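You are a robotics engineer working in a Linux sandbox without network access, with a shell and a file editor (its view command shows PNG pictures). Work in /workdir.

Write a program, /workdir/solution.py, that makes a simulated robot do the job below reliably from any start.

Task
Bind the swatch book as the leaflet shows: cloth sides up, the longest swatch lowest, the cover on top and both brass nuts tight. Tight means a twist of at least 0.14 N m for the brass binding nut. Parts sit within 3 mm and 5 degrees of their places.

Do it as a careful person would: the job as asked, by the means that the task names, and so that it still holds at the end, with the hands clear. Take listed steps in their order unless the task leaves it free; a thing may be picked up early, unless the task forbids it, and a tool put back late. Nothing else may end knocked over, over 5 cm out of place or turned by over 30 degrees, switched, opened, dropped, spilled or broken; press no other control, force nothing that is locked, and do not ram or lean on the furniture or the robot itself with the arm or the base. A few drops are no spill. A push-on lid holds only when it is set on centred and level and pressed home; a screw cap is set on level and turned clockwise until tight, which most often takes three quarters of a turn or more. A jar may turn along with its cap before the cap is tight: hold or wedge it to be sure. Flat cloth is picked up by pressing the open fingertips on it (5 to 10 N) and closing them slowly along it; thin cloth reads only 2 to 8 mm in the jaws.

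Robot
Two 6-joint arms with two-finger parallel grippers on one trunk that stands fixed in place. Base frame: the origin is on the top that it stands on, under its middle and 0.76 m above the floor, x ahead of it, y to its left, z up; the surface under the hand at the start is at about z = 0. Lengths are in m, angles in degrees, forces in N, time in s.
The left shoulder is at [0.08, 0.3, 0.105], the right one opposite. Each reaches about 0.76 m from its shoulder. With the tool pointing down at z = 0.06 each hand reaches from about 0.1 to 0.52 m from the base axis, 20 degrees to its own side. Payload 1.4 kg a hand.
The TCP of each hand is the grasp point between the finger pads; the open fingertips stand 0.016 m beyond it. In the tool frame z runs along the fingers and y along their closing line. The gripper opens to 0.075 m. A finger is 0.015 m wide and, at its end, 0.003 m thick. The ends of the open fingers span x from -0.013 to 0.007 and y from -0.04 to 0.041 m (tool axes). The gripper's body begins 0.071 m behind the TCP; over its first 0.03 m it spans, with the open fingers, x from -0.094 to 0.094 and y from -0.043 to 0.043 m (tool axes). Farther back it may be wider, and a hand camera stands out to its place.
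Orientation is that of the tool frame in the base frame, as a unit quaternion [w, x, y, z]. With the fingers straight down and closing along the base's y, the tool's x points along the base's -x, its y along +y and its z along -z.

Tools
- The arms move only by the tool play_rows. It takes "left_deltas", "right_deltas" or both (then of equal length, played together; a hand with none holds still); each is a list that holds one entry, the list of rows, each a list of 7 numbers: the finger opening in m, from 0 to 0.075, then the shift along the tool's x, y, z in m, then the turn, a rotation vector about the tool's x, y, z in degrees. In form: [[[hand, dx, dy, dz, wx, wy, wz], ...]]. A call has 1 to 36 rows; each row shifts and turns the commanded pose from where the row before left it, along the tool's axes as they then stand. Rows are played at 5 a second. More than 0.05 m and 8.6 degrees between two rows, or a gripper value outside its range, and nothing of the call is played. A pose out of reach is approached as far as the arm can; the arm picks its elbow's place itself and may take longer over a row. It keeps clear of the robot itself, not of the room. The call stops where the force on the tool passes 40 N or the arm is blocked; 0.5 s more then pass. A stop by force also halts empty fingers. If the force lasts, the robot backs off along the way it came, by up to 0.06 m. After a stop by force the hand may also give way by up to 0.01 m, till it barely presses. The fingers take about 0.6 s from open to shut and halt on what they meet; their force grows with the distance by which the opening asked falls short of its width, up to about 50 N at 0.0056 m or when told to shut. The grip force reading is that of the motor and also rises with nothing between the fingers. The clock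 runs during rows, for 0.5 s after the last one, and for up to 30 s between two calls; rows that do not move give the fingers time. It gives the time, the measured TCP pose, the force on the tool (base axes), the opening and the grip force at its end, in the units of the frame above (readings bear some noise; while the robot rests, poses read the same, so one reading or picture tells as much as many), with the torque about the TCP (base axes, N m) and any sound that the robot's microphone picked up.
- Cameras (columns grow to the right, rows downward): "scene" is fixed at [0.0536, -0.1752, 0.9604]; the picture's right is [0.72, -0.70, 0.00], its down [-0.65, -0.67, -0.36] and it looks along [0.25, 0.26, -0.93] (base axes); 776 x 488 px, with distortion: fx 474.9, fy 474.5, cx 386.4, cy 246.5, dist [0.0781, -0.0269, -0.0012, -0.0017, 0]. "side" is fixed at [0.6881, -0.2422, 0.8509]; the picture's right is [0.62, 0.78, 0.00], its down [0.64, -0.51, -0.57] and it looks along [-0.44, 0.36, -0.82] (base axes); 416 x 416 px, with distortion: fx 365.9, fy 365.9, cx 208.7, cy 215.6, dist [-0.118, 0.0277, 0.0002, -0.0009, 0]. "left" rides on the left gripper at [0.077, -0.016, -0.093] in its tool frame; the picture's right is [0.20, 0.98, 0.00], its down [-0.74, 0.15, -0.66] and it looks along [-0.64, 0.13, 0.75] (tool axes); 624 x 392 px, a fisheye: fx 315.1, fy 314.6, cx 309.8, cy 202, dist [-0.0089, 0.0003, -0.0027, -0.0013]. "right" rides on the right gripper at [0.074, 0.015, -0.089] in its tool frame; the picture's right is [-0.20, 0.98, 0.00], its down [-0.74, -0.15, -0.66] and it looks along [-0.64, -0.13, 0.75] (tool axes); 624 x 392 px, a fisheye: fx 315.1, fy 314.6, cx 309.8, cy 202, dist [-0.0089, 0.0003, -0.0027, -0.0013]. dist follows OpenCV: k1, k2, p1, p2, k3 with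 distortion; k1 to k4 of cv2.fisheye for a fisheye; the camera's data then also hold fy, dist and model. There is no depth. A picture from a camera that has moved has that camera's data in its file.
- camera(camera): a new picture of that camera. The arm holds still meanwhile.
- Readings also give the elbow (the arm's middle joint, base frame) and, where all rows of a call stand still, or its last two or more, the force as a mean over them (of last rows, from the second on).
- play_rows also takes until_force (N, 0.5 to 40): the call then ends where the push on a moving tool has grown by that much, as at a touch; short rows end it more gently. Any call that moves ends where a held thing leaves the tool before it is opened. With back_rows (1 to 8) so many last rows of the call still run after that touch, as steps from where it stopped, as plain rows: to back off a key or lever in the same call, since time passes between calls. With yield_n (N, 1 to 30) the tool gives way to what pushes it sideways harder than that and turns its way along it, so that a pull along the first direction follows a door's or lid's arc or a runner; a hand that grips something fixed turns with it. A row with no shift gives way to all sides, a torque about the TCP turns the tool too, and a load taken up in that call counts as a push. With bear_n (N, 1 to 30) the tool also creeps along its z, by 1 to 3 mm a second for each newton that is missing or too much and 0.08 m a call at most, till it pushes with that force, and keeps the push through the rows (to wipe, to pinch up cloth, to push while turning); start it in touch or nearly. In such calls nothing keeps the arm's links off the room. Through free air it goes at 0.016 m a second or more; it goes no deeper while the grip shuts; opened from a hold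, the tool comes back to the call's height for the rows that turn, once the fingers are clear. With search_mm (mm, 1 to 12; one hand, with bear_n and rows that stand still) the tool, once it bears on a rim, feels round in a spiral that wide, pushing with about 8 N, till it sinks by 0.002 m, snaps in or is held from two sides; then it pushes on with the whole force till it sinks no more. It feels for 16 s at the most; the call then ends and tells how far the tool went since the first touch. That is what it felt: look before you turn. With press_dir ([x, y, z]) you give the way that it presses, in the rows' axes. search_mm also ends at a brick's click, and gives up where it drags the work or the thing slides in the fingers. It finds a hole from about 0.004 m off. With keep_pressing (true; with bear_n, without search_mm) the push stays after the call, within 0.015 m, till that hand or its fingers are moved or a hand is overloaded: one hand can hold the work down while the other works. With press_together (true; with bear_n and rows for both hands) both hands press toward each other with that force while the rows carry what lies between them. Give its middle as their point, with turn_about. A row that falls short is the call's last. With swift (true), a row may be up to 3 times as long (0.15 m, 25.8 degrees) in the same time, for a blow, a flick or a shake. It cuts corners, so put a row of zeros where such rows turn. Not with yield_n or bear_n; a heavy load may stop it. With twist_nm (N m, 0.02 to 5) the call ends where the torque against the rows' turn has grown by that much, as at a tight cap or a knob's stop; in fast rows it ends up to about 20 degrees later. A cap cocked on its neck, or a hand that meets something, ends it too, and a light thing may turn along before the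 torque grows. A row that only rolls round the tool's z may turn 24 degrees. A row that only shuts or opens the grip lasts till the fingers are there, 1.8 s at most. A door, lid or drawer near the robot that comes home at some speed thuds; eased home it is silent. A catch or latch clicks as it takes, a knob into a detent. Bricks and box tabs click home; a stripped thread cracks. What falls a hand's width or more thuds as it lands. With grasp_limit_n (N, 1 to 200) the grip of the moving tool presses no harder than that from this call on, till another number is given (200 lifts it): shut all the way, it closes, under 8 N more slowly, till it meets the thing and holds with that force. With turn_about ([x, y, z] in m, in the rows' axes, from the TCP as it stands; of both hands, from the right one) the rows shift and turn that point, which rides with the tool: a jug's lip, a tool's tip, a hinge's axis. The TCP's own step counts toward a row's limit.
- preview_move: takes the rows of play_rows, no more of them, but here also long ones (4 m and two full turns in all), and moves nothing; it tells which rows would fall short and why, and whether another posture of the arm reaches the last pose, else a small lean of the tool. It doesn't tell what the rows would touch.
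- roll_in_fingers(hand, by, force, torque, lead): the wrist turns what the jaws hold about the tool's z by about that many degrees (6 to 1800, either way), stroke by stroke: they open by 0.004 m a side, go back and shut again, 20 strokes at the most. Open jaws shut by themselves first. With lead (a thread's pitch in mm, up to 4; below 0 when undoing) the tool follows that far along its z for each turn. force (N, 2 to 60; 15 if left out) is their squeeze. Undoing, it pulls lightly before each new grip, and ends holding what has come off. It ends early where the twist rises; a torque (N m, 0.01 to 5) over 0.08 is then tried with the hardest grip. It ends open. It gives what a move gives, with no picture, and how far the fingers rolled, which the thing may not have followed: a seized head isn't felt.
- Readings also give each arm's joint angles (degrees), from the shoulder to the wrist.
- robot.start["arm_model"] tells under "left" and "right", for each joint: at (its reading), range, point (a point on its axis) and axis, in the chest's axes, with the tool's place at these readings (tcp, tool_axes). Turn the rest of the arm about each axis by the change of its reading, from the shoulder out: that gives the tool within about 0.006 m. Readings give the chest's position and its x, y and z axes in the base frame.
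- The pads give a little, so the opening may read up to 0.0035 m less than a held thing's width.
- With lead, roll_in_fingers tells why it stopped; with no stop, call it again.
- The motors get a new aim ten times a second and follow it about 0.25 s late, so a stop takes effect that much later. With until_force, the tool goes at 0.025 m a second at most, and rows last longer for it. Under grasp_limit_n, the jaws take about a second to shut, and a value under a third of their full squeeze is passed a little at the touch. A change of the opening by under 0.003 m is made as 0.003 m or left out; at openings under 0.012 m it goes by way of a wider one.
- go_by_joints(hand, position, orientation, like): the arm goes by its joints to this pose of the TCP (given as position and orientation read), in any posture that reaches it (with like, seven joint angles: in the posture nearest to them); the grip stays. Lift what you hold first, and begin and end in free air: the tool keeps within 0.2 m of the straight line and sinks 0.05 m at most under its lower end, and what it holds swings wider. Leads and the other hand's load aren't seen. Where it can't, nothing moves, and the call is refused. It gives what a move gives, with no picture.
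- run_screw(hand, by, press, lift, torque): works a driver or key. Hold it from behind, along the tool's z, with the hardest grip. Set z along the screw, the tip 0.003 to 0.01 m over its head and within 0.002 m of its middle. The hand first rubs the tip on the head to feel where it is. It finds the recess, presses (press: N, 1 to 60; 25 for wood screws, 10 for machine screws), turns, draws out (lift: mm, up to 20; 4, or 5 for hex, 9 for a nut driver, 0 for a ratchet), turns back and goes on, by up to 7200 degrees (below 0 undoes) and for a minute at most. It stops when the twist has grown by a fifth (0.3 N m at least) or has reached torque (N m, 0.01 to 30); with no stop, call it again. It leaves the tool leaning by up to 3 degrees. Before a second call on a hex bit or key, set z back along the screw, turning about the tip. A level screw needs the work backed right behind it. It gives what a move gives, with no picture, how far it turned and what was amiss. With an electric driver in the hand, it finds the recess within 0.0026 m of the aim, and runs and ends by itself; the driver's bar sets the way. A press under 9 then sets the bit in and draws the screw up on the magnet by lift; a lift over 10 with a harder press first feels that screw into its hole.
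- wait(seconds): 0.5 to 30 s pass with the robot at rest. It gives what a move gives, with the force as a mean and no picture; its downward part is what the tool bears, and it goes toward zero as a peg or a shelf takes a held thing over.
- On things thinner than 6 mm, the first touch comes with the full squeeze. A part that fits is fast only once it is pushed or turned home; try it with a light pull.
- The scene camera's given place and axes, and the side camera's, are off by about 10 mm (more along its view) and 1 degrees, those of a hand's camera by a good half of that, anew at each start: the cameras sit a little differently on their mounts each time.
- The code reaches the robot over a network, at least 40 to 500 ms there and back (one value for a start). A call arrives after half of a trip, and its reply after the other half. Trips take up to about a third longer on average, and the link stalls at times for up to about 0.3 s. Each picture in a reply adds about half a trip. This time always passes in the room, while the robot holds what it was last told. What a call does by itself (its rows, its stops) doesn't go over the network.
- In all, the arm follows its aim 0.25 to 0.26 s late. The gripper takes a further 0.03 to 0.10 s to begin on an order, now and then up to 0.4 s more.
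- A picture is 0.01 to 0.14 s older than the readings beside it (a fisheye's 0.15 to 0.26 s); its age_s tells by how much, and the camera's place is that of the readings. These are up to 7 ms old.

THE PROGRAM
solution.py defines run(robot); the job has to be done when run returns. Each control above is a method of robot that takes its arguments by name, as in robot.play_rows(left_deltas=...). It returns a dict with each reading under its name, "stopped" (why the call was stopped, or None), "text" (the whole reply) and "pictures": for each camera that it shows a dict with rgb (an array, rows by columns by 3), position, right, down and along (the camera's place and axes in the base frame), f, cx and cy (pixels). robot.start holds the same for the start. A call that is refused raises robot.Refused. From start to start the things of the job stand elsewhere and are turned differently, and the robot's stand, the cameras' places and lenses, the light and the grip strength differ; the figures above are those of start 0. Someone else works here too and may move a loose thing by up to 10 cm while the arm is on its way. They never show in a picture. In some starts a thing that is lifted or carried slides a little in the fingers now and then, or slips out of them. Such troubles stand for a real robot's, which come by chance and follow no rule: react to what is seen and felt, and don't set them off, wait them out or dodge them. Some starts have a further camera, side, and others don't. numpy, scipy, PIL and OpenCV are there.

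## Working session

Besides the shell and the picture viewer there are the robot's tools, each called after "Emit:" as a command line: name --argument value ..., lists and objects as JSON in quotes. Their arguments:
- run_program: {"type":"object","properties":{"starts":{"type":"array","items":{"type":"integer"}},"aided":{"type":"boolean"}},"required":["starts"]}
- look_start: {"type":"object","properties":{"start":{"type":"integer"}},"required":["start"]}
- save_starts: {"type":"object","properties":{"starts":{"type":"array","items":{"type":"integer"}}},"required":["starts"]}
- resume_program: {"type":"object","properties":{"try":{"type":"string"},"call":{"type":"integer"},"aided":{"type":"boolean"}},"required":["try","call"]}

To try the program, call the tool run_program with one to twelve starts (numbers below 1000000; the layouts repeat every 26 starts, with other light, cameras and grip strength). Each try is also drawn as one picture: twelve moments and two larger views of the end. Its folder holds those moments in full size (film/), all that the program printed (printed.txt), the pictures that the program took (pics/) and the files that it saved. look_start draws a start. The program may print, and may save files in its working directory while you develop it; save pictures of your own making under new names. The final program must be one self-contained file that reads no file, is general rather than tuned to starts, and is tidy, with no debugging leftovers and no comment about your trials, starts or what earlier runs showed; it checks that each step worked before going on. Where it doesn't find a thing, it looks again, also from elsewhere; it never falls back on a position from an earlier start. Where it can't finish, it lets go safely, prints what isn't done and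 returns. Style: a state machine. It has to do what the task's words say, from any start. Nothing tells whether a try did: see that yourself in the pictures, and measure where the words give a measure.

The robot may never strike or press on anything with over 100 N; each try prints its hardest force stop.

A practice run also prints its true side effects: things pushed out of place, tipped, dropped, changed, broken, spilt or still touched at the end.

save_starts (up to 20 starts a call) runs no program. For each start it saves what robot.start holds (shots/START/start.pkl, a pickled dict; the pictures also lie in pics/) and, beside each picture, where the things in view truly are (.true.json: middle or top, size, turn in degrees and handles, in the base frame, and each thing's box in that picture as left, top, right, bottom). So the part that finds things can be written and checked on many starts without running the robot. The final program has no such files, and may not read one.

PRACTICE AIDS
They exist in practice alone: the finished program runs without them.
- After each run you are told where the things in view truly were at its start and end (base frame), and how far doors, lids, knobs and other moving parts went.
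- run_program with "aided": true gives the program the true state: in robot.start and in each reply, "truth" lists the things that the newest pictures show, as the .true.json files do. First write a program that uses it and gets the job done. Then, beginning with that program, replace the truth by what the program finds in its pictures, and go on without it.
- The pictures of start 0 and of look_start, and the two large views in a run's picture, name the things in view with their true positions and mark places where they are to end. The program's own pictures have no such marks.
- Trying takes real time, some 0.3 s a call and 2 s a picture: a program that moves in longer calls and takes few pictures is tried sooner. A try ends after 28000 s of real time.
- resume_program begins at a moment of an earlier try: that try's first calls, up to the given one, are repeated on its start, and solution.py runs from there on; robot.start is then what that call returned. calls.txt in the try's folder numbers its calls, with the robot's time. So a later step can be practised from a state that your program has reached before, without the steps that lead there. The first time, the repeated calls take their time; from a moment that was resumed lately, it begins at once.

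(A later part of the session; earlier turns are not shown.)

```bash
cd /workdir && cat src/e_parts.py src/c_find.py
```

```text
# --------------------------------------------------------------------------------------------
# The parts, and how the hand takes them. A grip is the tool's pose in the part's frame.
# --------------------------------------------------------------------------------------------

def pinch(x, depth, yaw, pitch):
    """The grip that has the fingertips this deep below the part's top face."""
    return flat(x, 0, -depth, yaw) @ DOWNWARD @ turn(y=pitch) @ shift(z=-FINGERTIP)


def fingertip_height(tool):
    return carry(tool, FINGER_EDGES[:2])[:, 2].min()


class Room:
    """A map of how far each place on the bench is from the nearest of some points, and the book's top face."""
    CELL = 3 * MM

    def __init__(self, points, book_top):
        self.book_top = book_top
        self.map = np.ones([int((high - low) / self.CELL) for low, high in BENCH], np.uint8)
        self.map[self.cells(points)] = 0
        self.map = cv2.distanceTransform(self.map, cv2.DIST_L2, 5) * self.CELL

    def cells(self, points):
        return tuple(np.clip((points[..., axis] - low) / self.CELL, 0, self.map.shape[axis] - 1).astype(int)
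                     for axis, (low, _) in enumerate(BENCH))

    def around(self, points):
        return self.map[self.cells(points)].min(-1)

    def blocks(self, tip):
        """Whether a fingertip that is to go here would come down on the book, or on something low."""
        x, y, z = carry(inverse(self.book_top), tip)
        return (SPINE - 3 * MM < x < SPINE + LENGTHS[0] and abs(y) < WIDTH / 2 + 2 * MM and z < -2 * MM
                or tip[2] < 4 * MM and self.around(tip[None]) < 5 * MM)


class Web:
    """What lies between a plate's holes. A corner of either fingertip fits into them, and needs no room beside it."""
    width, gap, lean = 41 * MM, 45 * MM, 16 * DEG

    @staticmethod
    def grips(frame):
        for yaw, pitch in product((-90, 90), (20, 30, 40)):
            grip = turn(z=yaw * DEG) @ DOWNWARD @ turn(y=-pitch * DEG) @ shift(*-FINGER_EDGES[0] * (1, 0, 1))
            if (tilt := tilt_of(frame @ grip @ DOWNWARD) / DEG) < 32:
                yield frame, grip, 60 + tilt + 0.5 * abs(pitch - 30)


class Plate:
    """A swatch or the cover; `layer` counts up from the book's back."""
    width, height, gap, lean, squeeze, size_doubt = WIDTH, THICKNESS, WIDE_OPEN, 26 * DEG, 25, 0.002
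    levels, level_doubt, slopes = (THICKNESS, REST_TOP + THICKNESS), 4.5 * MM, (15, 30, 45)
    posts, bores, sink = (0, 1), HOLES, 3.2 * MM
    find = staticmethod(find_plates)

    def __init__(self, layer):
        self.length, is_cover = LENGTHS[layer], layer == len(LENGTHS) - 1
        self.name = "the cover" if is_cover else f"the swatch of {self.length / MM:.0f} mm"
        self.middle = SPINE + self.length / 2
        self.seat = shift(z=stack_top(layer + 1))
        self.outline = cover_outline if is_cover else partial(plate_outline, self.length)
        self.body = box_edges((SPINE, SPINE + self.length), (-WIDTH / 2, WIDTH / 2), (-THICKNESS, 0))
        self.footprint = patch((SPINE, SPINE + self.length), WIDTH / 2 + 12 * MM)

    def grips(self, frame, room):
        """Across the plate or else by its web, with their costs: the best reach between the rest's rails."""
        lower_side = carry(frame, [(self.middle, side * WIDTH / 2, 0) for side in (-1, 1)])[:, 2].min()
        deep = np.clip(lower_side + 0.5 * MM, THICKNESS, THICKNESS + 3 * MM)
        for offset in (0, -0.03, 0.03, -0.05, 0.05):
            x, depth = self.middle + offset, THICKNESS if abs(offset) == 0.03 else deep
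            tips = carry(frame, list(product((x - 8 * MM, x + 8 * MM), (-35 * MM, 35 * MM), [-depth])))
            if abs(offset) < self.length / 2 - 0.012 and not any(map(room.blocks, tips)):
                rolls = (0, -6, 6) if depth > THICKNESS + 2 * MM else (0,)
                for pitch, yaw, roll in product((0, -8, 8, -15, 15, -21, 21), (0, np.pi), rolls):
                    grip = turn(x=roll * DEG) @ pinch(x, depth, yaw, pitch * DEG)
                    yield frame, grip, abs(pitch) + 18 * bool(offset) - 20 * abs(offset) + 100 * bool(roll)
        yield from Web.grips(frame)

    def shows(self, fit):
        is_distinct = max(fit.share("near", "far"), fit.share("hole 0", "hole 1")) > 0.7
        return fit.count(*EDGES) > 35 and max(fit.share(*EDGES), fit.share()) > (0.7 if is_distinct else 0.77)


class Nut:
    """A binding nut, for the post with this index."""
    width, height, gap, lean, squeeze, size_doubt = 2 * NUT_RADIUS, NUT_HEIGHT, 40 * MM, 26 * DEG, 200, 0.025
    turning_gap, light_squeeze, ample_twist, least_twist = 35 * MM, 15, 0.22, 0.16
    levels, level_doubt, slopes = (stack_top(len(LENGTHS)) + NUT_HEIGHT, NUT_HEIGHT), 9 * MM, ()
    length, middle, depth, bores, sink = 0.0, 0.0, 10.5 * MM, (0.0,), 2.4 * MM
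    find, outline = staticmethod(find_nuts), staticmethod(nut_outline)
    body = np.vstack([arc((0, 0, z), NUT_RADIUS, 16)[:, :3] for z in (-NUT_HEIGHT, 0)])
    footprint, turning_grip = patch((-NUT_RADIUS, NUT_RADIUS), NUT_RADIUS), pinch(0, depth, 0, 0)

    def __init__(self, post):
        self.name = ("the first nut", "the second nut")[post]
        self.posts = (post,)
        self.seat = shift(HOLES[post], 0, stack_top(len(LENGTHS)) + NUT_HEIGHT)

    def grips(self, frame, room):
        """From all sides, with their costs: the best keep the fingers off other things."""
        fingers = np.array(list(product((-8 * MM, 4 * MM, 16 * MM), (-25 * MM, 25 * MM), [0])))
        for yaw in np.arange(0, 360, 15) * DEG:
            turned = flat(*frame[:3, 3], yaw)
            cramped = max(0.0, 15 * MM - room.around(carry(turned, fingers)))
            for pitch in (0, -10, 10, -20, 20, -30, 30):
                yield turned, pinch(0, self.depth, 0, pitch * DEG), abs(pitch) + 4 * cramped / MM + 3 * abs(np.cos(yaw))

    def stroke(self, arm, frame):
        """The yaws through which this arm can turn the nut with upright fingers."""
        yaws = sweep(arm, frame, inverse(self.turning_grip))
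        if len(yaws) < 4:
            raise Setback("the arm cannot turn it")
        return yaws

    def shows(self, fit):
        return fit.share("rim") > 0.5 and fit.share("rim", "bore") > 0.55 and fit.count() > 35


def view_of(arm, part, frame, grip):
    """The tool's pose, drawn back from a grip and kept off the arm's base, at which its camera sees the whole part."""
    back = round(grip[0, 0]) * max(0.0, part.length / 2 - 0.04)
    off_middle = (grip @ shift(z=FINGERTIP))[0, 3] - part.middle
    view = frame @ shift(back - off_middle) @ grip @ shift(z=-0.07)
    outward = arm.outward(view)
    return shift(*outward * max(0.0, 0.14 / np.linalg.norm(outward) - 1)) @ view


def stretch(arm, tool):
    """How far a pose lies beyond the arm's easy reach."""
    return max(0.0, np.linalg.norm(arm.outward(tool)) - 0.45)


def centred(held):
    """The hold as it is once the fingers have squared the part up and pushed it to their middle."""
    across = held[:3, 1] * np.sign(held[1, 1])
    squared = PADS @ turn(*np.cross(across, (0, 1, 0))) @ inverse(PADS) @ held
    return shift(y=-squared[1, 3]) @ squared


def upright(held, most):
    """The hold as it would be if the part had swung no farther than this between the pads."""
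    swing = np.arctan2(-held[0, 2], -held[2, 2])
    return PADS @ turn(y=np.clip(swing, -most, most) - swing) @ inverse(PADS) @ held


def sweep(arm, axis, held):
    """The yaws, clockwise, through which this arm can turn a nut on an axis without letting go."""
    middle = np.arctan2(*arm.outward(axis)[1::-1])
    yaws = middle + np.arange(104, -105, -8) * DEG
    good = np.r_[0, [arm.reaches(flat(*axis[:3, 3], yaw) @ inverse(held)) for yaw in yaws], 0]
    first, last = max(np.flatnonzero(np.diff(good)).reshape(-1, 2), key=np.ptp, default=(0, 0))
    return yaws[first:last]


@dataclass(eq=False)
class Plan:
    """How to take a part: directly to its posts, or else to a stopover on the bench, for another grip."""
    arm: Arm
    frame: np.ndarray
    grip: np.ndarray
    direct: bool = True

    @property
    def tool(self):
        return self.frame @ self.grip

    @property
    def by_web(self):
        """Whether the fingers close along the part, not across it."""
        return abs(self.grip[1, 1]) < 0.5

    def view(self, part):
        """Where to look at the part from; along it even if the grip is not, for the book may hide one of its sides."""
        if not self.by_web:
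            return view_of(self.arm, part, self.frame, self.grip)
        views = [view_of(self.arm, part, levelled(self.frame, self.frame[2, 3]), pinch(part.middle, 0, yaw, pitch))
                 for pitch, yaw in product((0, -15 * DEG, 15 * DEG), (0, np.pi))]
        return next(filter(self.arm.reaches, views), views[0])

    def is_like(self, other):
        return (self.arm is other.arm and apart(self.frame, other.frame) < 0.045
                and angle_between(self.tool, other.tool) < 35 * DEG)


# --------------------------------------------------------------------------------------------
# Finding things anywhere on the bench
# --------------------------------------------------------------------------------------------

class PlaneView:
    """A picture spread out on a plane, as maps of edge strength for twelve directions."""
    CELL, DIRECTIONS, MARGIN, UNSEEN = 2 * MM, 12, 90, 0.15

    def __init__(self, picture, plane, extent=BENCH):
        self.plane = plane
        xs, ys = (np.arange(low, high, self.CELL / 2) for low, high in extent)
        grid = np.stack(np.broadcast_arrays(xs[:, None], ys[None, :], 0), -1)
        pixels = picture.project(carry(inverse(picture.eye) @ plane, grid))
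        lab = cv2.pyrDown(picture.sample(picture.lab, pixels))
        clear = picture.sample(picture.clear, pixels, cv2.INTER_NEAREST)[::2, ::2]
        clear = cv2.erode(np.ascontiguousarray(clear), np.ones((5, 5), np.uint8))
        left, top, self.columns, self.rows = cv2.boundingRect(clear)
        self.corner = np.array([xs[2 * top], ys[2 * left]])
        window = np.s_[top:top + self.rows, left:left + self.columns]
        by_x, by_y = (slope[window] for slope in np.gradient(lab, axis=(0, 1)))
        angles = np.arange(self.DIRECTIONS) * np.pi / self.DIRECTIONS
        slopes = [np.linalg.norm(by_y * np.cos(angle) - by_x * np.sin(angle), axis=2) for angle in angles]
        self.maps = []
        for index, across in enumerate(slopes):
            edge = np.maximum(across - slopes[index - self.DIRECTIONS // 2], 0)
            edge = np.where(clear[window] > 0, edge / (edge + 2.5), self.UNSEEN)
            self.maps.append(np.pad(edge.astype(np.float32), self.MARGIN, constant_values=self.UNSEEN))

    def support(self, run, yaw):
        """For each cell, the mean edge strength along a run that is laid there with this yaw."""
        axes = turn(z=yaw)[:2, :2].T
        cells = (run[:, :2] @ axes / self.CELL).round().astype(int) + self.MARGIN
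        directions = ((np.arctan2(run[:, 4], run[:, 3]) + yaw) * self.DIRECTIONS / np.pi).round().astype(int)
        total = np.zeros((self.rows, self.columns), np.float32)
        for (row, column), direction in zip(cells, directions % self.DIRECTIONS):
            total += self.maps[direction][row:row + self.rows, column:column + self.columns]
        return total / len(run)

    def search(self, runs, yaws, count):
        """The poses at which all runs of an outline are best supported, the best first."""
        if not self.rows:
            return []
        best, best_yaw = np.zeros((2, self.rows, self.columns))
        for yaw in yaws:
            score = np.prod([self.support(run, yaw) for run in runs], axis=0)
            best_yaw[score > best] = yaw
            best = np.maximum(best, score)
        best **= 1 / len(runs)
        peaks = np.argwhere((best >= cv2.dilate(best, np.ones((9, 9), np.uint8))) & (best > 1.8 * self.UNSEEN))
        peaks = sorted(map(tuple, peaks), key=lambda peak: -best[peak])[:count]
        return [self.plane @ flat(*(self.corner + self.CELL * np.array(peak)), 0, best_yaw[peak]) for peak in peaks]


def hue_of(lab):
    """The direction of a colour, which a shadow leaves as it is."""
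    scaled = lab + (16, 0, 0)
    return scaled / np.linalg.norm(scaled, axis=-1, keepdims=True)


class Face:
    """The top face of a thing, straightened out of a picture. Its coordinates are millimetres."""

    def __init__(self, picture, in_camera, x_range=(-45, 165), y_range=(-26, 27)):
        self.x, self.y = np.meshgrid(np.arange(*x_range), np.arange(*y_range))
        pixels = picture.project(carry(in_camera, np.stack([self.x, self.y, 0 * self.x], -1) * MM))
        self.lab = cv2.GaussianBlur(picture.sample(picture.lab, pixels), (0, 0), 0.8)
        self.usable = picture.sample(picture.clear, pixels, cv2.INTER_NEAREST) > 0
        self.colour = np.median(self.lab[np.hypot(self.x, self.y) < 12], axis=0)

    def difference(self, region):
        """How far each sample's colour is from the colour of this region."""
        return np.linalg.norm(self.lab - np.median(self.lab[region], axis=0), axis=2)

    def unevenness(self, region):
        """How far this region's colours stray from one colour, or else from a smooth shading."""
        x, y, colours = self.x[region], self.y[region], self.lab[region]
        terms = np.c_[np.ones(len(x)), x, y, x * x, x * y, y * y]
        shading = terms @ np.linalg.lstsq(terms, colours, rcond=None)[0]
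        return min(np.percentile(np.linalg.norm(colours - smooth, axis=1), 80)
                   for smooth in (np.median(colours, axis=0), shading))

    def has_hole(self, x):
        distance = np.hypot(self.x - x / MM, self.y) * MM
        ring = (distance > HOLE_RADIUS + 2.5 * MM) & (distance < HOLE_RADIUS + 5.5 * MM)
        difference = self.difference(ring)
        return difference[distance < 0.7 * HOLE_RADIUS].max() > 1.75 * np.percentile(difference[ring], 75) + 1

    def lanes(self):
        """The colours along the middle and along either side."""
        return np.array([np.median(self.lab[np.abs(self.y[:, 0] - y) < half], axis=0)
                         for y, half in ((0, 14), (-21, 3), (21, 3))])

    def sides_agree(self):
        """Whether one cloth lies on both sides of the holes."""
        _, one, other = hue_of(self.lanes()[:, (np.abs(self.x[0]) < 33) & self.usable.all(0)])
        return np.sum(np.linalg.norm(one - other, axis=1) > 0.3) <= len(one) / 2

    def label_start(self):
        """Where a pale label begins, if the cloth runs on to one, through light and shade; else NaN."""
        lanes = self.lanes()
        paleness = lanes[..., 0] - np.hypot(lanes[..., 1], lanes[..., 2])
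        is_label = np.convolve(paleness[0] - paleness[1:].max(0), np.full(5, 0.2), "same") > 10
        strays = np.linalg.norm(hue_of(lanes[1:]) - hue_of(self.colour), axis=2).max(0)
        is_cloth = (strays < 0.15) & (self.usable.mean(0) >= 0.7)
        stops = np.flatnonzero((self.x[0] > 40) & (is_label | ~is_cloth))
        return self.x[0, stops[0]] if len(stops) and is_cloth[stops[0]] else np.nan

    def cloth_end(self, low, high):
        """Where the cloth's colour stops in two lanes beside the middle line; NaN if that is hidden."""
        lanes = (np.abs(self.y[:, 0]) >= low) & (np.abs(self.y[:, 0]) < high)
        usable = self.usable[lanes, 1:] & self.usable[lanes, :-1]
        steps = (np.diff(self.lab[lanes], axis=1) * usable[..., None]).sum(0) / (usable.sum(0)[:, None] + 1e-6)
        hue = hue_of(self.colour)
        steps -= 0.4 * np.outer(steps @ hue, hue)
        for index in np.flatnonzero(self.x[0, 4:-9] > np.fmax(40, self.label_start() - 12)):
            if usable[:, index + 7].mean() < 0.3:
                break
            change, shading = steps[index:index + 8].sum(0), steps[index - 8:index].sum(0)
            if min(np.linalg.norm(change), np.linalg.norm(change - shading)) > 7.5:
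                sharpest = np.linalg.norm(steps[index + 3:index + 12], axis=1).argmax()
                return (self.x[0, index + 3 + sharpest] + 0.5) * MM
        return np.nan

    def length(self):
        """From where the cloth ends or the label begins; the black cover has no label, and its side adds to it."""
        end, label = self.cloth_end(19, 24) - SPINE, self.cloth_end(0, 13) - SPINE
        length = np.fmin(end, label + LABEL)
        if self.colour[0] < 55 and np.hypot(*self.colour[1:]) < 12:
            return min(end, LENGTHS[-1]) if abs(end - label) < 3 * MM and end < LENGTHS[-2] else length
        return length if length > LENGTHS[-1] + 5 * MM else np.nan


@dataclass(eq=False)
class Spot:
    """A sight of a loose part. A nut's length is 0, that of a plate with a hidden end NaN."""
    length: float
    frame: np.ndarray
    distance: float
    score: float = 0.0

    def mismatch(self, part):
        if np.isnan(self.length):
            return 10 * MM if part.length else np.inf
        error = abs(self.length - part.length)
        return error if error < (5.5 * MM if self.distance < NEAR else 14 * MM) else np.inf

    def footprint(self):
        if self.length == 0:
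            return carry(self.frame, Nut.footprint)
        return carry(self.frame, patch((SPINE, SPINE + np.fmin(self.length, LENGTHS[0])), WIDTH / 2))


def find_jig(picture):
    """The best fit of the jig, with the book's back in it, or None."""
    def outline(eye):
        return jig_outline(eye) | posts_outline(0, (0, 1), eye)

    from_above = jig_outline(np.array([JIG_MIDDLE, 0, 1]))
    runs = [run[::2] for name in ("inner", "outer") for run in np.split(from_above[name], (32, 72))]
    middle, fits = shift(JIG_MIDDLE, 0, BACK_TOP), []
    for plane in (shift(z=-0.012), shift(z=0.009), shift(z=0.03)):
        for frame, yaw in product(PlaneView(picture, plane).search(runs, np.arange(0, 180, 3) * DEG, 2), (0, np.pi)):
            guess = inverse(picture.eye) @ frame @ flat(JIG_MIDDLE, 0, 0, yaw) @ inverse(middle)
            fits.append(picture.fit(outline, guess, ROUGHLY, picture.reach(guess, 3 * MM)))
    fits = [picture.polished(fit, outline, middle, JIG_JOLTS) for fit in sorted(fits, key=attrgetter("score"))[-3:]]
    fits = [fit for fit in fits if min(fit.share("inner"), fit.share("outer")) > 0.65 and fit.count() > 150
            and max(fit.count("post 0"), fit.count("post 1")) > 24]
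    return max(fits, key=attrgetter("score"), default=None)


def find_plates(picture, plane):
    hole_end = partial(plate_outline, LENGTHS[-1], with_end=False)
    runs = [run[::2] for run in hole_end(None).values()]
    is_sloped = tilt_of(plane) > DEG
    extent, count = (BESIDE_BOOK, 4) if is_sloped else (BENCH, 14)
    for frame in PlaneView(picture, plane, extent).search(runs, np.arange(0, 360, 3) * DEG, count):
        guess = inverse(picture.eye) @ frame
        fit = picture.fit(hole_end, guess, ROUGHLY, picture.reach(guess, 3 * MM))
        face = Face(picture, fit.in_camera)
        cloth = (np.abs(face.x) < 33) & (face.y > -12) & (face.y < 23)
        shares = fit.share("near"), fit.share("far"), max(fit.share("spine"), fit.share("hole 0", "hole 1"))
        if min(shares) > 0.3 and np.mean(shares) > 0.62 and face.unevenness(cloth) < 14:
            if is_sloped:
                fit = picture.polished(fit, hole_end, np.eye(4), PLATE_JOLTS)
                face = Face(picture, fit.in_camera)
            length = face.length()
            holes_needed = 1 if abs(length - LENGTHS[-1]) < 3 * MM else 2
            if sum(face.has_hole(x) for x in HOLES) >= holes_needed:
                if length > LENGTHS[-1] and np.linalg.norm(guess[:3, 3]) < NEAR:
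                    sides = partial(plate_outline, length, with_end=False)
                    fit = picture.fit(sides, fit.in_camera, ROUGHLY, 3)
                    length = Face(picture, fit.in_camera).length()
                middle = carry(fit.in_camera, (SPINE + np.fmin(length, LENGTHS[0]) / 2, 0, 0))
                yield Spot(length, picture.eye @ fit.in_camera, np.linalg.norm(middle), fit.score)


def find_nuts(picture, plane):
    rim, bore = arc((0, 0, 0), NUT_RADIUS, 24), arc((0, 0, 0), NUT_BORE, 8)
    for frame in PlaneView(picture, plane).search([*np.split(rim, 3), bore], [0], 8):
        guess = inverse(picture.eye) @ frame
        fit = picture.fit(nut_outline, guess, ROUGHLY, picture.reach(guess, 2 * MM))
        face = Face(picture, fit.in_camera, (-17, 18), (-17, 18))
        radius = np.hypot(face.x, face.y)
        top, around = (radius > 4.5) & (radius < 9), (radius > 13) & (radius < 16)
        lightness = face.lab[..., 0]
        if (fit.share("rim") > 0.84 and fit.share("bore") > 0.3
                and lightness[radius < 2].min() < np.percentile(lightness[top], 25) - 4
                and np.percentile(face.difference(top)[around], 30) > 22):
            yield Spot(0.0, picture.eye @ fit.in_camera, np.linalg.norm(fit.in_camera[:3, 3]))
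```

```bash
cd /workdir && cat src/d_arm.py
```

```text
# --------------------------------------------------------------------------------------------
# An arm: kinematics, calibration from what its camera sees, and motion
# --------------------------------------------------------------------------------------------

class Setback(Exception):
    """A step did not work as meant."""


def lifted(tool):
    """The pose at travelling height, or above."""
    return shift(z=max(0.0, TRAVEL - tool[2, 3])) @ tool


class Arm:
    JOINTS = [0, 1, 3, 4, 5, 6]
    # Calibration: joint offsets, joint sag per lever, camera mount, the jig's x, y and yaw.
    PRIOR = np.r_[np.zeros(6), 0, -0.03, -0.02, -0.15, -0.25, 0, np.zeros(9)]
    PRIOR_SPREAD = np.r_[0.009, 0.015, 0.015, 0.04, 0.04, 0.04, 1e-6, 0.04, 0.04, 0.1, 0.15, 1e-6,
                         [0.008] * 3, [0.006] * 3, 0.02, 0.02, 0.03]
    FRICTION = 0.2 * DEG
    AHEAD, FOLDED = np.radians((0, 25, 75, 80, 90, 0)), np.radians((0, -20, 95, 85, 90, 0))
    PLAY = spread(0.12 * DEG, 0.12 * DEG, 0.6 * MM, 0.4 * MM)

    def __init__(self, robot, side):
        self.robot, self.side = robot, side
        start = robot.start
        model = start["arm_model"][side]
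        chest = pose(np.array(start["chest axes"]).T, start["chest position"])
        self.home = np.radians(model["at"])[self.JOINTS]
        self.limits = np.radians(model["range"])[self.JOINTS]
        self.points = carry(chest, np.array(model["point"])[self.JOINTS])
        axes = np.array(model["axis"])[self.JOINTS] @ chest[:3, :3].T
        self.axes = axes / np.linalg.norm(axes, axis=1, keepdims=True)
        self.home_tool = chest @ pose(Rotation.from_matrix(np.array(model["tool_axes"]).T).as_matrix(), model["tcp"])
        self.parked = self.FOLDED + (60 * DEG * np.sign(self.points[0, 1] * self.axes[0, 2]), 0, 0, 0, 0, 0)
        self.take(start)
        self.command = self.read_tool
        self.trim = np.zeros(6)
        self.jaws = self.sent_jaws = WIDE_OPEN
        self.stopped, self.caution, self.load = False, 0.0, None
        self.nominal_mount = inverse(self.read_tool) @ camera_pose(start["pictures"][side])
        self.sightings, self.mount_fits, self.first_jig = [], [], None
        self.adopt(self.PRIOR)

    # Kinematics

    def chain(self, joints):
        """The tool's pose, and each joint's twist in the base frame."""
        frame, twists = np.eye(4), np.empty((6, 6))
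        for index, (point, axis, angle) in enumerate(zip(self.points, self.axes, joints - self.home)):
            (x, y, z), (a, b, c) = frame[:3, :3] @ point + frame[:3, 3], frame[:3, :3] @ axis
            twists[:, index] = a, b, c, y * c - z * b, z * a - x * c, x * b - y * a
            rotation = cv2.Rodrigues(axis * angle)[0]
            frame = frame @ pose(rotation, point - rotation @ point)
        return frame @ self.home_tool, twists

    def levers(self, joints):
        tool, twists = self.chain(joints)
        x, y, _ = carry(tool, (-0.04, 0, -0.12))
        return twists[5] + twists[0] * y - twists[1] * x

    def true_chain(self, joints, levers=None):
        levers = self.levers(joints) if levers is None else levers
        tool, twists = self.chain(joints + self.calibration[:6] + self.calibration[6:12] * levers)
        twists[3:] += self.datum_lever @ twists[:3]
        return self.datum @ tool, twists

    def solve(self, goal, joints, chain=None):
        """Joints near the given ones that put the tool at the goal, and how far they miss it."""
        joints, scale = joints.copy(), np.repeat([0.2, 1.0], 3)
        for _ in range(25):
            tool, twists = (chain or self.true_chain)(joints)
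            error = untwist(inverse(tool) @ goal) * scale
            if np.linalg.norm(error) < 2e-5:
                break
            jacobian = (adjoint(inverse(tool)) @ twists) * scale[:, None]
            step = np.linalg.solve(jacobian.T @ jacobian + 2e-5 * np.eye(6), jacobian.T @ error)
            joints += step * min(1.0, 0.4 / (np.abs(step).max() + 1e-9))
        return joints, np.linalg.norm(error)

    def solve_bent(self, goal, joints, least):
        """Joints for the goal, drawn toward the arm's base until the elbow is bent at least by this angle."""
        for inward in np.arange(0, 0.1, 2 * MM):
            found = self.solve(shift(*-inward * unit(self.outward(goal))) @ goal, joints)[0]
            if found[2] >= least:
                break
        return found

    def outward(self, frame):
        """The level way from the arm's base to a frame."""
        return (frame[:3, 3] - self.points[0]) * (1, 1, 0)

    def overreach(self, tool):
        """How far hand and wrist stand out past the leaflet, which leans back, or what stands upright to its right."""
        x, y, z = np.vstack([carry(tool, HAND), carry(tool, WRIST) + WRIST_BULGE * unit(self.outward(tool))]).T
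        lean = 0 if self.first_jig is None else np.interp(self.jig[1, 3] - y, LEAFLET_END, (LEAFLET_LEAN, 0))
        return max(0.0, *(x + self.caution - LEAFLET_FOOT - lean * z))

    def intrusion(self, tool):
        """How far the load in the shut fingers reaches into the room round the arm's own shoulder."""
        if self.jaws or self.load is None:
            return 0.0
        return max(0.0, SHOULDER_ROOM - np.hypot(*(carry(tool, self.load) - self.points[0])[:, :2].T).min())

    def rough_posture(self, goal):
        bearing = np.arctan2(*self.outward(goal @ shift(-0.044, 0, -0.185))[1::-1])
        roll = wrapped(yaw_of(goal) - bearing - np.pi)
        return np.r_[bearing * np.sign(self.axes[0, 2]), np.radians([25, 80, 70, 90]), roll * np.sign(self.axes[5, 2])]

    def posture(self, goal):
        """The elbow-up joints for a tool pose, and the angle by which they keep off their limits."""
        joints, miss = self.solve(goal, self.rough_posture(goal))
        room = np.minimum(joints - self.limits[:, 0], self.limits[:, 1] - joints) - (0, 0, 26 * DEG, 0, 0, 0)
        return joints, room.min() if miss < 0.5 * MM else -np.inf

    def reaches(self, *goals, margin=2 * DEG):
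        return (all(abs(self.rough_posture(goal)[5]) < self.limits[5, 1] + 15 * DEG for goal in goals)
                and all(self.posture(goal)[1] > margin for goal in goals))

    # Calibration

    @property
    def mount(self):
        return self.nominal_mount @ twist(self.calibration[12:18])

    @property
    def jig(self):
        x, y, yaw = self.calibration[18:]
        return self.first_jig @ flat(x, y, 0, yaw)

    @property
    def jig_sights(self):
        return sum(sighting[-1] is None for sighting in self.sightings)

    @property
    def tool(self):
        return self.true_chain(self.joints)[0]

    def eye_at(self, joints):
        return self.true_chain(joints)[0] @ self.mount

    def learn_mount(self, picture):
        """Find the camera's place on the hand from the fingers in its picture."""
        outline, guess = partial(finger_outline, self.opening), inverse(self.nominal_mount)
        lever = adjoint(self.nominal_mount)
        doubt = lever @ np.diag(self.PRIOR_SPREAD[12:18] ** 2) @ lever.T
        starts = [picture.best_shift(outline, shift(z=depth) @ guess, guess[:2, :3], 11 * MM, MM, picture.lens)
                  for depth in np.arange(-15, 16, 6) * MM]
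        fit = max((picture.fit(outline, guess, doubt, 6, picture.lens, start) for start in starts), key=Fit.count)
        if min(fit.share("one"), fit.share("other")) < 0.6:
            return False
        self.mount_fits.append((untwist(guess @ inverse(fit.in_camera)), lever.T @ fit.information @ lever))
        self.calibrate()
        return True

    def learn(self, picture, fit, height=None):
        """Calibrate with a sight of the jig, or of a thing that lies level at a known height."""
        noise = np.linalg.inv(fit.information + np.linalg.inv(spread(0.5, 0.5, 0.1, 0.1))) + self.PLAY
        if height is not None:
            noise += spread(0.15 * DEG, 1.0, 1.0, 0.3 * MM)
        joints = picture.joints
        self.sightings.append((joints, self.levers(joints), fit.in_camera, np.linalg.inv(noise), height))
        self.calibrate()
        picture.eye = self.eye_at(joints)

    def adopt(self, calibration):
        """Take on a calibration. Its datum: with the arm straight ahead, the TCP is where it is read."""
        self.calibration, levers = calibration, self.levers(self.AHEAD)
        tool, twists = self.chain(self.AHEAD + calibration[:6] + calibration[6:12] * levers)
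        self.datum = shift(*(self.chain(self.AHEAD)[0] - tool)[:3, 3])
        self.datum_lever = adjoint(self.datum)[3:, :3]
        moves = -(adjoint(shift(*-tool[:3, 3])) @ twists)[3:]
        self.datum_moves = np.hstack([moves, moves * levers])

    def calibrate(self):
        for _ in range(3):
            normal = np.diag(self.PRIOR_SPREAD ** -2)
            gradient = normal @ (self.calibration - self.PRIOR)
            for value, information in self.mount_fits:
                normal[12:18, 12:18] += information
                gradient[12:18] += information @ (self.calibration[12:18] - value)
            for joints, levers, in_camera, information, height in self.sightings:
                tool, twists = self.true_chain(joints, levers)
                seen = tool @ self.mount @ in_camera
                error = untwist(inverse(self.jig if height is None else levelled(seen, height)) @ seen)
                moves = np.hstack([twists, twists * levers])
                moves[3:] += self.datum_moves
                jig_moves = -np.eye(6)[:, [3, 4, 2]] * (height is None)
                jacobian = np.hstack([adjoint(inverse(seen)) @ moves, adjoint(inverse(in_camera)), jig_moves])
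                weight = information / max(1.0, np.sqrt(error @ information @ error / 12))
                normal += jacobian.T @ weight @ jacobian
                gradient += jacobian.T @ weight @ error
            self.adopt(self.calibration - np.linalg.solve(normal, gradient))

    # Readings

    def take(self, reply):
        side = self.side
        w, x, y, z = reply[f"{side}_orientation"]
        self.read_tool = pose(Rotation.from_quat([x, y, z, w]).as_matrix(), reply[f"{side}_position"])
        rough = np.radians(reply[f"{side}_joint angles"])[self.JOINTS]
        self.joints = self.solve(self.read_tool, rough, self.chain)[0]
        self.opening = reply[f"{side}_opening"]
        self.force = np.array(reply.get(f"{side}_mean force", reply[f"{side}_wrist_force"]))
        self.reply = reply

    def picture_from(self, data):
        """A picture of the hand's camera, with the hand itself masked out."""
        picture = Picture(data, self.eye_at(self.joints))
        picture.joints = self.joints
        camera = inverse(self.mount)
        bodies = [box_edges((-0.09, 0.012), (-0.07, 0.07), (-0.1, -0.066))]
        corner = FINGER_EDGES + (0, self.opening / 2, 0)
        base = np.vstack([(6 * MM, self.opening / 2, -0.056), corner[5] + [(0, 2 * MM, -9 * MM), (-0.05, 0, -0.02)]])
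        for part in (corner[[0, 1, 2, 3, 4]], np.vstack([corner[[1, 2, 4, 5]], base])):
            bodies += [part, part * (1, -1, 1)]
        picture.clear = picture.without(*(carry(camera, body) for body in bodies))
        return picture

    def look(self):
        return self.picture_from(self.robot.camera(camera=self.side)["pictures"][self.side])

    # Motion

    def row(self, start, end):
        step = untwist(inverse(start) @ end)
        return [float(value) for value in (self.jaws, *step[3:], *np.degrees(step[:3]))]

    def play(self, poses, hold, **options):
        """Set the jaws, then lead the command through these poses (as read); tell whether it got to the last."""
        frames = [self.command] * (1 if self.jaws == self.sent_jaws else 2)
        most = 20 * DEG if options.get("swift") else 8.4 * DEG
        for goal in poses:
            last, step = frames[-1], untwist(inverse(frames[-1]) @ goal)
            count = max(1, int(np.ceil(max(np.linalg.norm(step[:3]) / most, np.linalg.norm(step[3:]) / 0.045))))
            frames += [blend(last, goal, (index + 1) / count) for index in range(count)]
        frames += frames[-1:] * hold
        return all(self.play_rows(frames[first:first + 37], **options) for first in range(0, len(frames) - 1, 36))

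    def play_rows(self, frames, **options):
        rows = [self.row(start, end) for start, end in zip(frames, frames[1:])]
        self.take(self.robot.play_rows(**{f"{self.side}_deltas": [rows]}, **options))
        self.command, self.sent_jaws = frames[-1], self.jaws
        self.stopped = bool(self.reply["stopped"] or "out of reach" in self.reply["text"])
        self.caution += 8 * MM * ("leant on" in self.reply["text"])
        lag = untwist(inverse(self.command) @ self.read_tool)
        lags = np.linalg.norm(lag[3:]) > 0.025 or np.linalg.norm(lag[:3]) > 6 * DEG
        at_ease = self.tool[2, 3] > TRAVEL - 8 * MM and self.joints[2] > 60 * DEG
        if self.stopped or (lags and at_ease):
            self.resync()
        return not (self.stopped or lags)

    def resync(self):
        """Infer the command from where the arm rests."""
        self.command = self.chain(self.joints + self.trim)[0]

    def follow(self, path, hold=1, **options):
        """Move along a path of joints, leading each by what its friction would make it trail."""
        poses = []
        for last, goal in zip([self.joints] + path, path):
            lead = self.trim + self.FRICTION * np.clip((goal - last) / (0.1 * DEG), -1, 1)
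            for joints in self.paced(last, goal):
                poses.append(self.chain(np.clip(joints + lead, *(self.limits + (DEG, -DEG)).T))[0])
        return self.play(poses, hold, **options)

    def paced(self, last, goal):
        """A step of the joints in as many pieces as it needs, for a nearly straight arm sways if it bends fast."""
        pace = np.interp(min(last[2], goal[2]) / DEG, (25, 60, 70), (0.8, 7, 10)) * DEG
        return np.linspace(last, goal, int(abs(goal[2] - last[2]) / pace) + 2)[1:]

    def retrim(self, joints):
        self.trim = np.clip(self.trim + 0.4 * (joints - self.joints), -1.5 * DEG, 1.5 * DEG)

    def straight(self, *goals, step=0.02, angle=8.01 * DEG):
        """The path of joints for straight lines through true tool poses."""
        path, last = [self.joints], self.tool
        for goal in goals:
            way = untwist(inverse(last) @ goal)
            count = max(1, int(np.ceil(max(np.linalg.norm(way[:3]) / angle, np.linalg.norm(way[3:]) / step))))
            for index in range(count):
                path.append(self.solve_bent(blend(last, goal, (index + 1) / count), path[-1], 35 * DEG))
            last = goal
        return path[1:]

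    def curve(self, first, final):
        """The path of joints round the arm's base, arching over the book and clear of shoulder and leaflet."""
        ends = start, goal = self.true_chain(first)[0], self.true_chain(final)[0]
        steps = max(np.abs(final - first).max() / (6.5 * DEG), np.linalg.norm((goal - start)[:3, 3]) / 0.028) + 1

        def excess(measure):
            return max(0.0, measure(frame) - np.interp(share, (0, 1), [measure(end) for end in ends]))

        path = []
        for share in np.linspace(0, 1, int(steps) + 2)[1:]:
            share -= 0.3 * np.sin(2 * np.pi * share) / (2 * np.pi)
            joints = first + share * (final - first)
            frame = self.true_chain(joints)[0]
            arch = min(TRAVEL + 0.01, *(end[2, 3] + 0.6 * apart(end, frame) for end in ends))
            frame[2, 3] = max(frame[2, 3], arch, start[2, 3] + share * (goal[2, 3] - start[2, 3]))
            while (push := excess(self.intrusion)) > MM:
                frame = shift(*push * unit(self.outward(frame))) @ frame
            frame[0, 3] = min(frame[0, 3], max(start[0, 3], goal[0, 3], LEAFLET_FOOT - 0.08))
            frame[0, 3] -= excess(self.overreach)
            path.append(self.solve_bent(frame, joints, min(joints[2] - DEG, 40 * DEG)))
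        return path

    def route(self, *postures):
        """The path of joints through free air to these postures; a low hand rises first, a parked one turns in."""
        path = [self.joints]
        if self.tool[2, 3] < TRAVEL - 0.015:
            path += self.straight(lifted(self.tool))
        for posture in (self.FOLDED,) * self.is_parked + postures:
            path += self.curve(path[-1], posture)
        return path[1:]

    def sketch(self, *postures, short_rows=0):
        """The route to these postures as rows for a preview: up to nine long ones, then the short last ones."""
        path = self.route(*postures)
        split = max(0, len(path) - short_rows)
        path = path[:split][::-(split // 9 + 1)][::-1] + path[split:]
        poses = [self.chain(joints + self.trim)[0] for joints in path]
        return [self.row(start, end) for start, end in zip([self.command] + poses, poses)]

    def travel(self, path, hold):
        if not self.follow(path, hold):
            raise Setback(f"the {self.side} arm was stopped: {self.reply['stopped'] or 'it fell short'}")

    def glide(self, *goals, step=0.02, hold=1):
        self.travel(self.straight(*goals, step=step), hold)

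    def swing(self, *postures):
        self.travel(self.route(*postures), 2)
        self.retrim(postures[-1])

    def swing_to(self, goal):
        self.swing(self.posture(goal)[0])

    def look_from(self, posture):
        """A picture from this posture, or from as near to it as the arm gets."""
        with suppress(Setback):
            self.swing(posture)
        return self.look()

    def rise(self, step=8 * MM):
        """Lift the hand to its travelling height; aslant, toward open ground, if the robot itself is in the way."""
        try:
            self.glide(lifted(self.tool), step=step)
        except Setback:
            if "would meet" not in self.reply["text"]:
                raise
            self.glide(shift(*0.03 * unit((0.25, 0, 0) - self.outward(self.tool))) @ lifted(self.tool), step=step)

    @property
    def is_parked(self):
        return bool(np.abs(self.joints - self.parked).max() < 5 * DEG)

    def park(self):
        if not self.is_parked:
            self.swing(self.FOLDED, self.parked)

    def miss(self, goal):
        return np.linalg.norm(untwist(inverse(self.tool) @ goal) * (0.03, 0.03, 0.03, 1, 1, 0.5))

    def settle(self, goal, tolerance=0.6 * MM, tries=4):
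        """Nudge the tool, in free air, until it rests on the goal."""
        for _ in range(tries):
            if self.miss(goal) < tolerance:
                break
            self.glide(goal)
            self.retrim(self.solve(goal, self.joints)[0])

    def set_jaws(self, opening, **options):
        self.jaws, self.sent_jaws = opening, None
        self.play([], 0, **options)

    def let_go(self, opening):
        strained = self.stopped
        self.set_jaws(opening)
        if strained:
            self.resync()
```

```bash
cd /workdir && cat dev/log.py dev/drops.py dev/dbg.py build.sh; grep -n "Setback\|DROP\|drop" runs/043_start80/log.txt | tail -20; ls runs/043_start80/cp | sort -n | tail -40 | tr '\n' ' '
```

```text
# ---- dev logging
import copy, os
STATES = 'prepare locate_jig survey choose approach grasp set_down line_up thread lay_down inspect press start_nut wind_back run_down tighten check_nut revisit_nut recover finish'.split()
RECORD = None
class Proxy:
    def __init__(s, robot, n=0): s.r, s.n, s.start, s.Refused, s.t, s.truth, s.pics, s._p = robot, n, robot.start, robot.Refused, 0, [], 0, 0
    def __getattr__(s, name):
        def call(**k):
            s.n += 1; r = getattr(s.r, name)(**k); s.t = r.get('t', s.t)
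            if RECORD: pickle.dump((s.n, name, {a: b for a, b in k.items() if 'deltas' not in a}, {**r, 'pictures': {c: {**p, 'rgb': None} for c, p in r.get('pictures', {}).items()}}), RECORD); RECORD.flush()
            if name == 'camera': s.truth = r.get('truth', [])
            elif name == 'preview_move': s.previews = getattr(s, '_p', 0) + 1; s._p = s.previews
            elif r['stopped'] or [x for x in extra(r) if x.strip() and 'stops so far' not in x]: say('    !', s.n, name, {a: b for a, b in k.items() if 'deltas' not in a}, ' / '.join(extra(r))[:300])
            return r
        return call
def checkpoint(B, name):
    robot = B.robot; B.robot = None; troubles = B.troubles; B.troubles = troubles[:1] and ()
    for a in B.arms.values(): a.robot = None; a.reply = {k: v for k, v in a.reply.items() if k not in ('pictures', 'arm_model')}
    os.makedirs('cp', exist_ok=True); pickle.dump((name, B), open(f'cp/{robot.n}.pkl', 'wb'))
    B.robot = robot; B.troubles = troubles
    for a in B.arms.values(): a.robot = robot
def wrap(cls, name, before=None, after=None):
    if not hasattr(cls, name): return
    f = getattr(cls, name)
    def g(self, *a, **k):
        if before: before(self, *a)
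        try: r = f(self, *a, **k)
        except Setback as e:
            if name in STATES and after is None and before is not clear: say('  SETBACK', e)
            raise
        if after: after(self, r, *a)
        return r
    g.__name__ = name; setattr(cls, name, g)
def enter(name):
    def before(B):
        say(f"{B.robot.t:6.1f} #{B.robot.n} {name} [{len(B.done)}] {B.arm.side}")
        if not os.environ.get('REPLAY'): checkpoint(B, name)
    return before
for n in STATES: wrap(Binder, n, enter(n))
def truly(B):
    out = []
    for x in B.robot.truth:
        if B.todo and (B.part.length and abs(x['size'][0] - B.part.length) < .002 and 'swatch' in x['name'] or not B.part.length and 'binding nut' in x['name']):
            out.append(f"TRUE({x['centre'][0]*1e3:.0f} {x['centre'][1]*1e3:.0f} {x['centre'][2]*1e3:.0f} yaw {x['yaw']:.0f} tilt {x['tilt']})")
    return ' '.join(out)
def mid(B, T): return where(T @ shift(B.part.middle, 0, -B.part.height / 2))
LAST = {}
wrap(Picture, 'fit', None, lambda p, r, *a: LAST.setdefault('fits', []).append(r) if len(LAST.get('fits', [])) < 500 else None)
def clear(*a): LAST['fits'] = []
def best(): return max(LAST['fits'], key=lambda f: f.score)
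wrap(Binder, 'notice', None, lambda B, r, *a: say('    seen', ' '.join(f"{s.length*1e3:.0f}@({s.frame[0,3]*1e3:.0f},{s.frame[1,3]*1e3:.0f},{s.frame[2,3]*1e3:.0f},{np.degrees(yaw_of(s.frame)):.0f})" for s in r)))
wrap(Binder, 'plan_for', None, lambda B, r, *a: say('    plan', r.arm.side, where(r.frame), 'SR'[int(r.grip[0,0] > 0)], round(np.degrees(np.arcsin(-r.grip[2,0]))), '' if r.direct else 'by web' if r.by_web else 'via stopover', f'over {r.arm.overreach(r.tool)*1e3:.0f}'))
wrap(Binder, 'measure', clear, lambda B, r, *a: say('    measure', mid(B, r), shares(best()), truly(B)))
wrap(Binder, 'measure_held', clear, lambda B, r, p: say('    held', '' if r else 'NOT SEEN', show(B.plan.grip @ B.held @ shift(B.part.middle) @ shift(-B.part.middle)), 'at', show(inverse(B.book() @ B.part.seat) @ B.arm.tool @ B.held), shares(best()), f"op {B.arm.opening*1e3:.1f}", truly(B)))
wrap(Binder, 'see_book', clear, lambda B, r, *a: say('    book', where(B.arm.jig), 'back', show(inverse(B.arm.jig) @ B.book()), '|', shares(max(LAST['fits'][-2:], key=lambda f: f.score)), truly_back(B)))
def truly_back(B): return ' '.join(f"BACK({x['centre'][0]*1e3:.0f} {x['centre'][1]*1e3:.0f} yaw {x['yaw']:.0f})" for x in B.robot.truth if 'book back' in x['name'])
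wrap(Arm, 'settle', None, lambda A, r, goal, *a: say('    settled', show(inverse(goal) @ A.tool), 'trim', np.degrees(A.trim)))
_tick = Binder.tick_off
def tick(B):
    say('    DONE', B.part.name); return _tick(B)
Binder.tick_off = tick
wrap(Binder, 'lies_flat', clear, lambda B, r, p: say('    flat', r, shares(best()), show(inverse(B.book() @ B.part.seat) @ p.eye @ best().in_camera), truly(B)))
def turned(B, r, *a):
    A = B.arm; say('    turned', A.stopped, f'{B.turns:.2f}', where(inverse(B.book() @ B.part.seat) @ B.nut), f'j6 {np.degrees(A.joints[5]):.0f}', 'F', A.force, 'M', A.reply[f'{A.side}_wrist_torque'], f'op {A.opening*1e3:.1f}', A.reply[f'{A.side}_grip_force'])
wrap(Binder, 'turn_nut', None, turned)
wrap(Binder, 'see_nut', clear, lambda B, r, *a: say('    nut', r, where(inverse(B.book() @ B.part.seat) @ B.nut), 'in hand', (inverse(B.arm.tool) @ B.nut)[:3, 3] * 1e3, shares(best()), truly(B)))
import types
_m = sys.modules['sol'] = types.ModuleType('sol')
for _n in 'Binder Arm Plate Nut Plan Spot Fit Picture plate_outline cover_outline'.split():
    globals()[_n].__module__ = 'sol'; setattr(_m, _n, globals()[_n])
RESUME = None
def run(robot):
    global RECORD
    if not os.environ.get('REPLAY'):
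        RECORD = open('replies.pkl', 'wb'); pickle.dump((0, 'start', {}, robot.start), RECORD)
    if RESUME:
        name, B = pickle.load(open(RESUME, 'rb')); B.robot = Proxy(robot, int(os.path.basename(RESUME)[:-4]))
        B.troubles = Setback, robot.Refused, np.linalg.LinAlgError; B.failed = set(B.failed)
        for a in B.arms.values(): a.robot = B.robot
        B.prepare = getattr(B, name)
        _cp = checkpoint
        def first():
            del B.prepare; return getattr(B, name)
        B.prepare = first
    else: B = Binder(Proxy(robot))
    B.run(); say('END', B.robot.t, B.robot.n, 'previews', B.robot._p, 'todo', len(B.todo))
_glide = Arm.glide
def glide(A, *goals, **k):
    r = _glide(A, *goals, **k)
    if sys._getframe(1).f_code.co_name == 'slide_clear':
        say('    slide', where(goals[0]), '->', where(goals[-1]), 'ended', where(A.tool), 'F', A.force)
    return r
Arm.glide = glide

# ---- dev only: let go of the part at the line-up, to practise the recovery
DROPS, PER_PART, SEED, FIRST_LAYER = 8, 1, 1, 1
_state = dict(n=0, per={}, rng=None)
_thread = Binder.thread
def thread(B):
    s = _state; s['rng'] = s['rng'] or np.random.default_rng(SEED + int(B.arm.jig[1, 3] * 1e5))
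    if s['n'] >= DROPS and s.get('open'):
        say('HARNESS: recovered drop', s['n'], 'after', B.setbacks, 'setbacks'); B.steps = 1000; return B.finish
    if s.get('open'): say('HARNESS: recovered drop', s['n'], 'after', B.setbacks, 'setbacks'); s['open'] = False
    if s['per'].get(B.part.name, 0) < PER_PART and len(B.done) >= FIRST_LAYER:
        s['per'][B.part.name] = s['per'].get(B.part.name, 0) + 1; s['n'] += 1; s['open'] = True
        arm = B.arm; rel = inverse(B.book() @ B.part.seat) @ arm.tool @ B.held
        j = s['rng'].normal(0, 1, 4) * (.008, .006, .003, 3 * DEG) * (s['rng'].random() < .7)
        goal = shift(j[0], j[1], abs(j[2])) @ arm.tool @ turn(z=j[3])
        if arm.reaches(goal): arm.glide(goal)
        say('HARNESS: drop', s['n'], B.part.name, 'from', show(inverse(B.book() @ B.part.seat) @ arm.tool @ B.held))
        arm.set_jaws(B.part.width + .004); arm.set_jaws(0.0); B.setbacks = 0; B.failed = set(); B.steps = 0
        B.see_held()
    return _thread(B)
Binder.thread = thread

import pickle, time, sys, os
np.set_printoptions(precision=2, suppress=True, linewidth=200)
LOG = sys.stdout if os.environ.get('REPLAY') else open('log.txt', 'w', buffering=1)
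def say(*a): print(*a, file=LOG)
def show(T): v = untwist(T); return f"[{v[3]*1e3:.1f} {v[4]*1e3:.1f} {v[5]*1e3:.1f} | {np.degrees(v[0]):.1f} {np.degrees(v[1]):.1f} {np.degrees(v[2]):.1f}]"
def where(T): return f"({T[0,3]*1e3:.1f} {T[1,3]*1e3:.1f} {T[2,3]*1e3:.1f} yaw {np.degrees(yaw_of(T)):.1f} tilt {np.degrees(T[0,2]):.1f} {np.degrees(T[1,2]):.1f})"
def shares(f): return ' '.join(f"{k}:{f.matched[k]}/{f.visible[k]}" for k in f.matched)
def overlay(name, picture, *items, k=2):
    im = cv2.resize(picture.data['rgb'][..., ::-1], None, fx=k, fy=k, interpolation=cv2.INTER_CUBIC)
    for (outline, T), col in zip(items, ((0,255,0),(255,0,255),(255,255,0),(0,0,255))*9):
        X = np.vstack(list(outline(inverse(T)[:3,3]).values()))[:, :3]
        for u in picture.project(carry(T, X)):
            x, y = ((u+.5)*k-.5).round().astype(int); im[max(y,0):max(y+2,0), max(x,0):max(x+2,0)] = col
    cv2.imwrite(name+'.jpg', im)
def extra(r):
    return [x for x in r['text'].split('\n') if not any(x.startswith(k) for k in ('t:','left_','right_','chest','taken','left joints','right joints'))]
def true_of(robot, key, camera='left'):
    r = robot.camera(camera=camera); return [(x['centre'], x['yaw'], x['tilt']) for x in r.get('truth', []) if key in x['name']]
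#!/bin/bash
cd /workdir; cat src/*.py > dev/lib.py; cat dev/lib.py "$@" > solution.py; python3 -m py_compile solution.py && wc -l solution.py
45:HARNESS: drop 1 the swatch of 164 mm from [-60.1 -52.8 69.3 | -0.8 0.3 5.2]
69:HARNESS: recovered drop 1 after 2 setbacks
93:HARNESS: drop 2 the swatch of 153 mm from [-20.4 58.1 63.4 | 0.1 -0.1 2.2]
130:HARNESS: recovered drop 2 after 2 setbacks
154:HARNESS: drop 3 the swatch of 142 mm from [-25.9 36.5 62.3 | -0.4 0.4 1.1]
191:HARNESS: recovered drop 3 after 2 setbacks
215:HARNESS: drop 4 the swatch of 131 mm from [-15.6 49.6 49.5 | -0.0 0.3 0.2]
252:HARNESS: recovered drop 4 after 2 setbacks
276:HARNESS: drop 5 the swatch of 120 mm from [-13.9 48.2 45.5 | -0.4 -0.8 0.3]
338:HARNESS: recovered drop 5 after 3 setbacks
362:HARNESS: drop 6 the swatch of 109 mm from [9.6 51.6 45.5 | -0.3 0.1 0.8]
399:HARNESS: recovered drop 6 after 2 setbacks
423:HARNESS: drop 7 the swatch of 98 mm from [-1.4 53.0 43.9 | 0.2 -0.1 0.9]
460:HARNESS: recovered drop 7 after 2 setbacks
484:HARNESS: drop 8 the cover from [8.8 33.0 34.9 | -0.6 0.5 3.3]
622:HARNESS: recovered drop 8 after 8 setbacks
600.pkl 608.pkl 610.pkl 614.pkl 617.pkl 621.pkl 624.pkl 628.pkl 630.pkl 631.pkl 635.pkl 637.pkl 638.pkl 642.pkl 645.pkl 646.pkl 650.pkl 653.pkl 665.pkl 668.pkl 672.pkl 675.pkl 699.pkl 700.pkl 702.pkl 705.pkl 717.pkl 718.pkl 722.pkl 725.pkl 739.pkl 742.pkl 747.pkl 756.pkl 766.pkl 767.pkl 770.pkl 777.pkl 781.pkl 782.pkl 
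```

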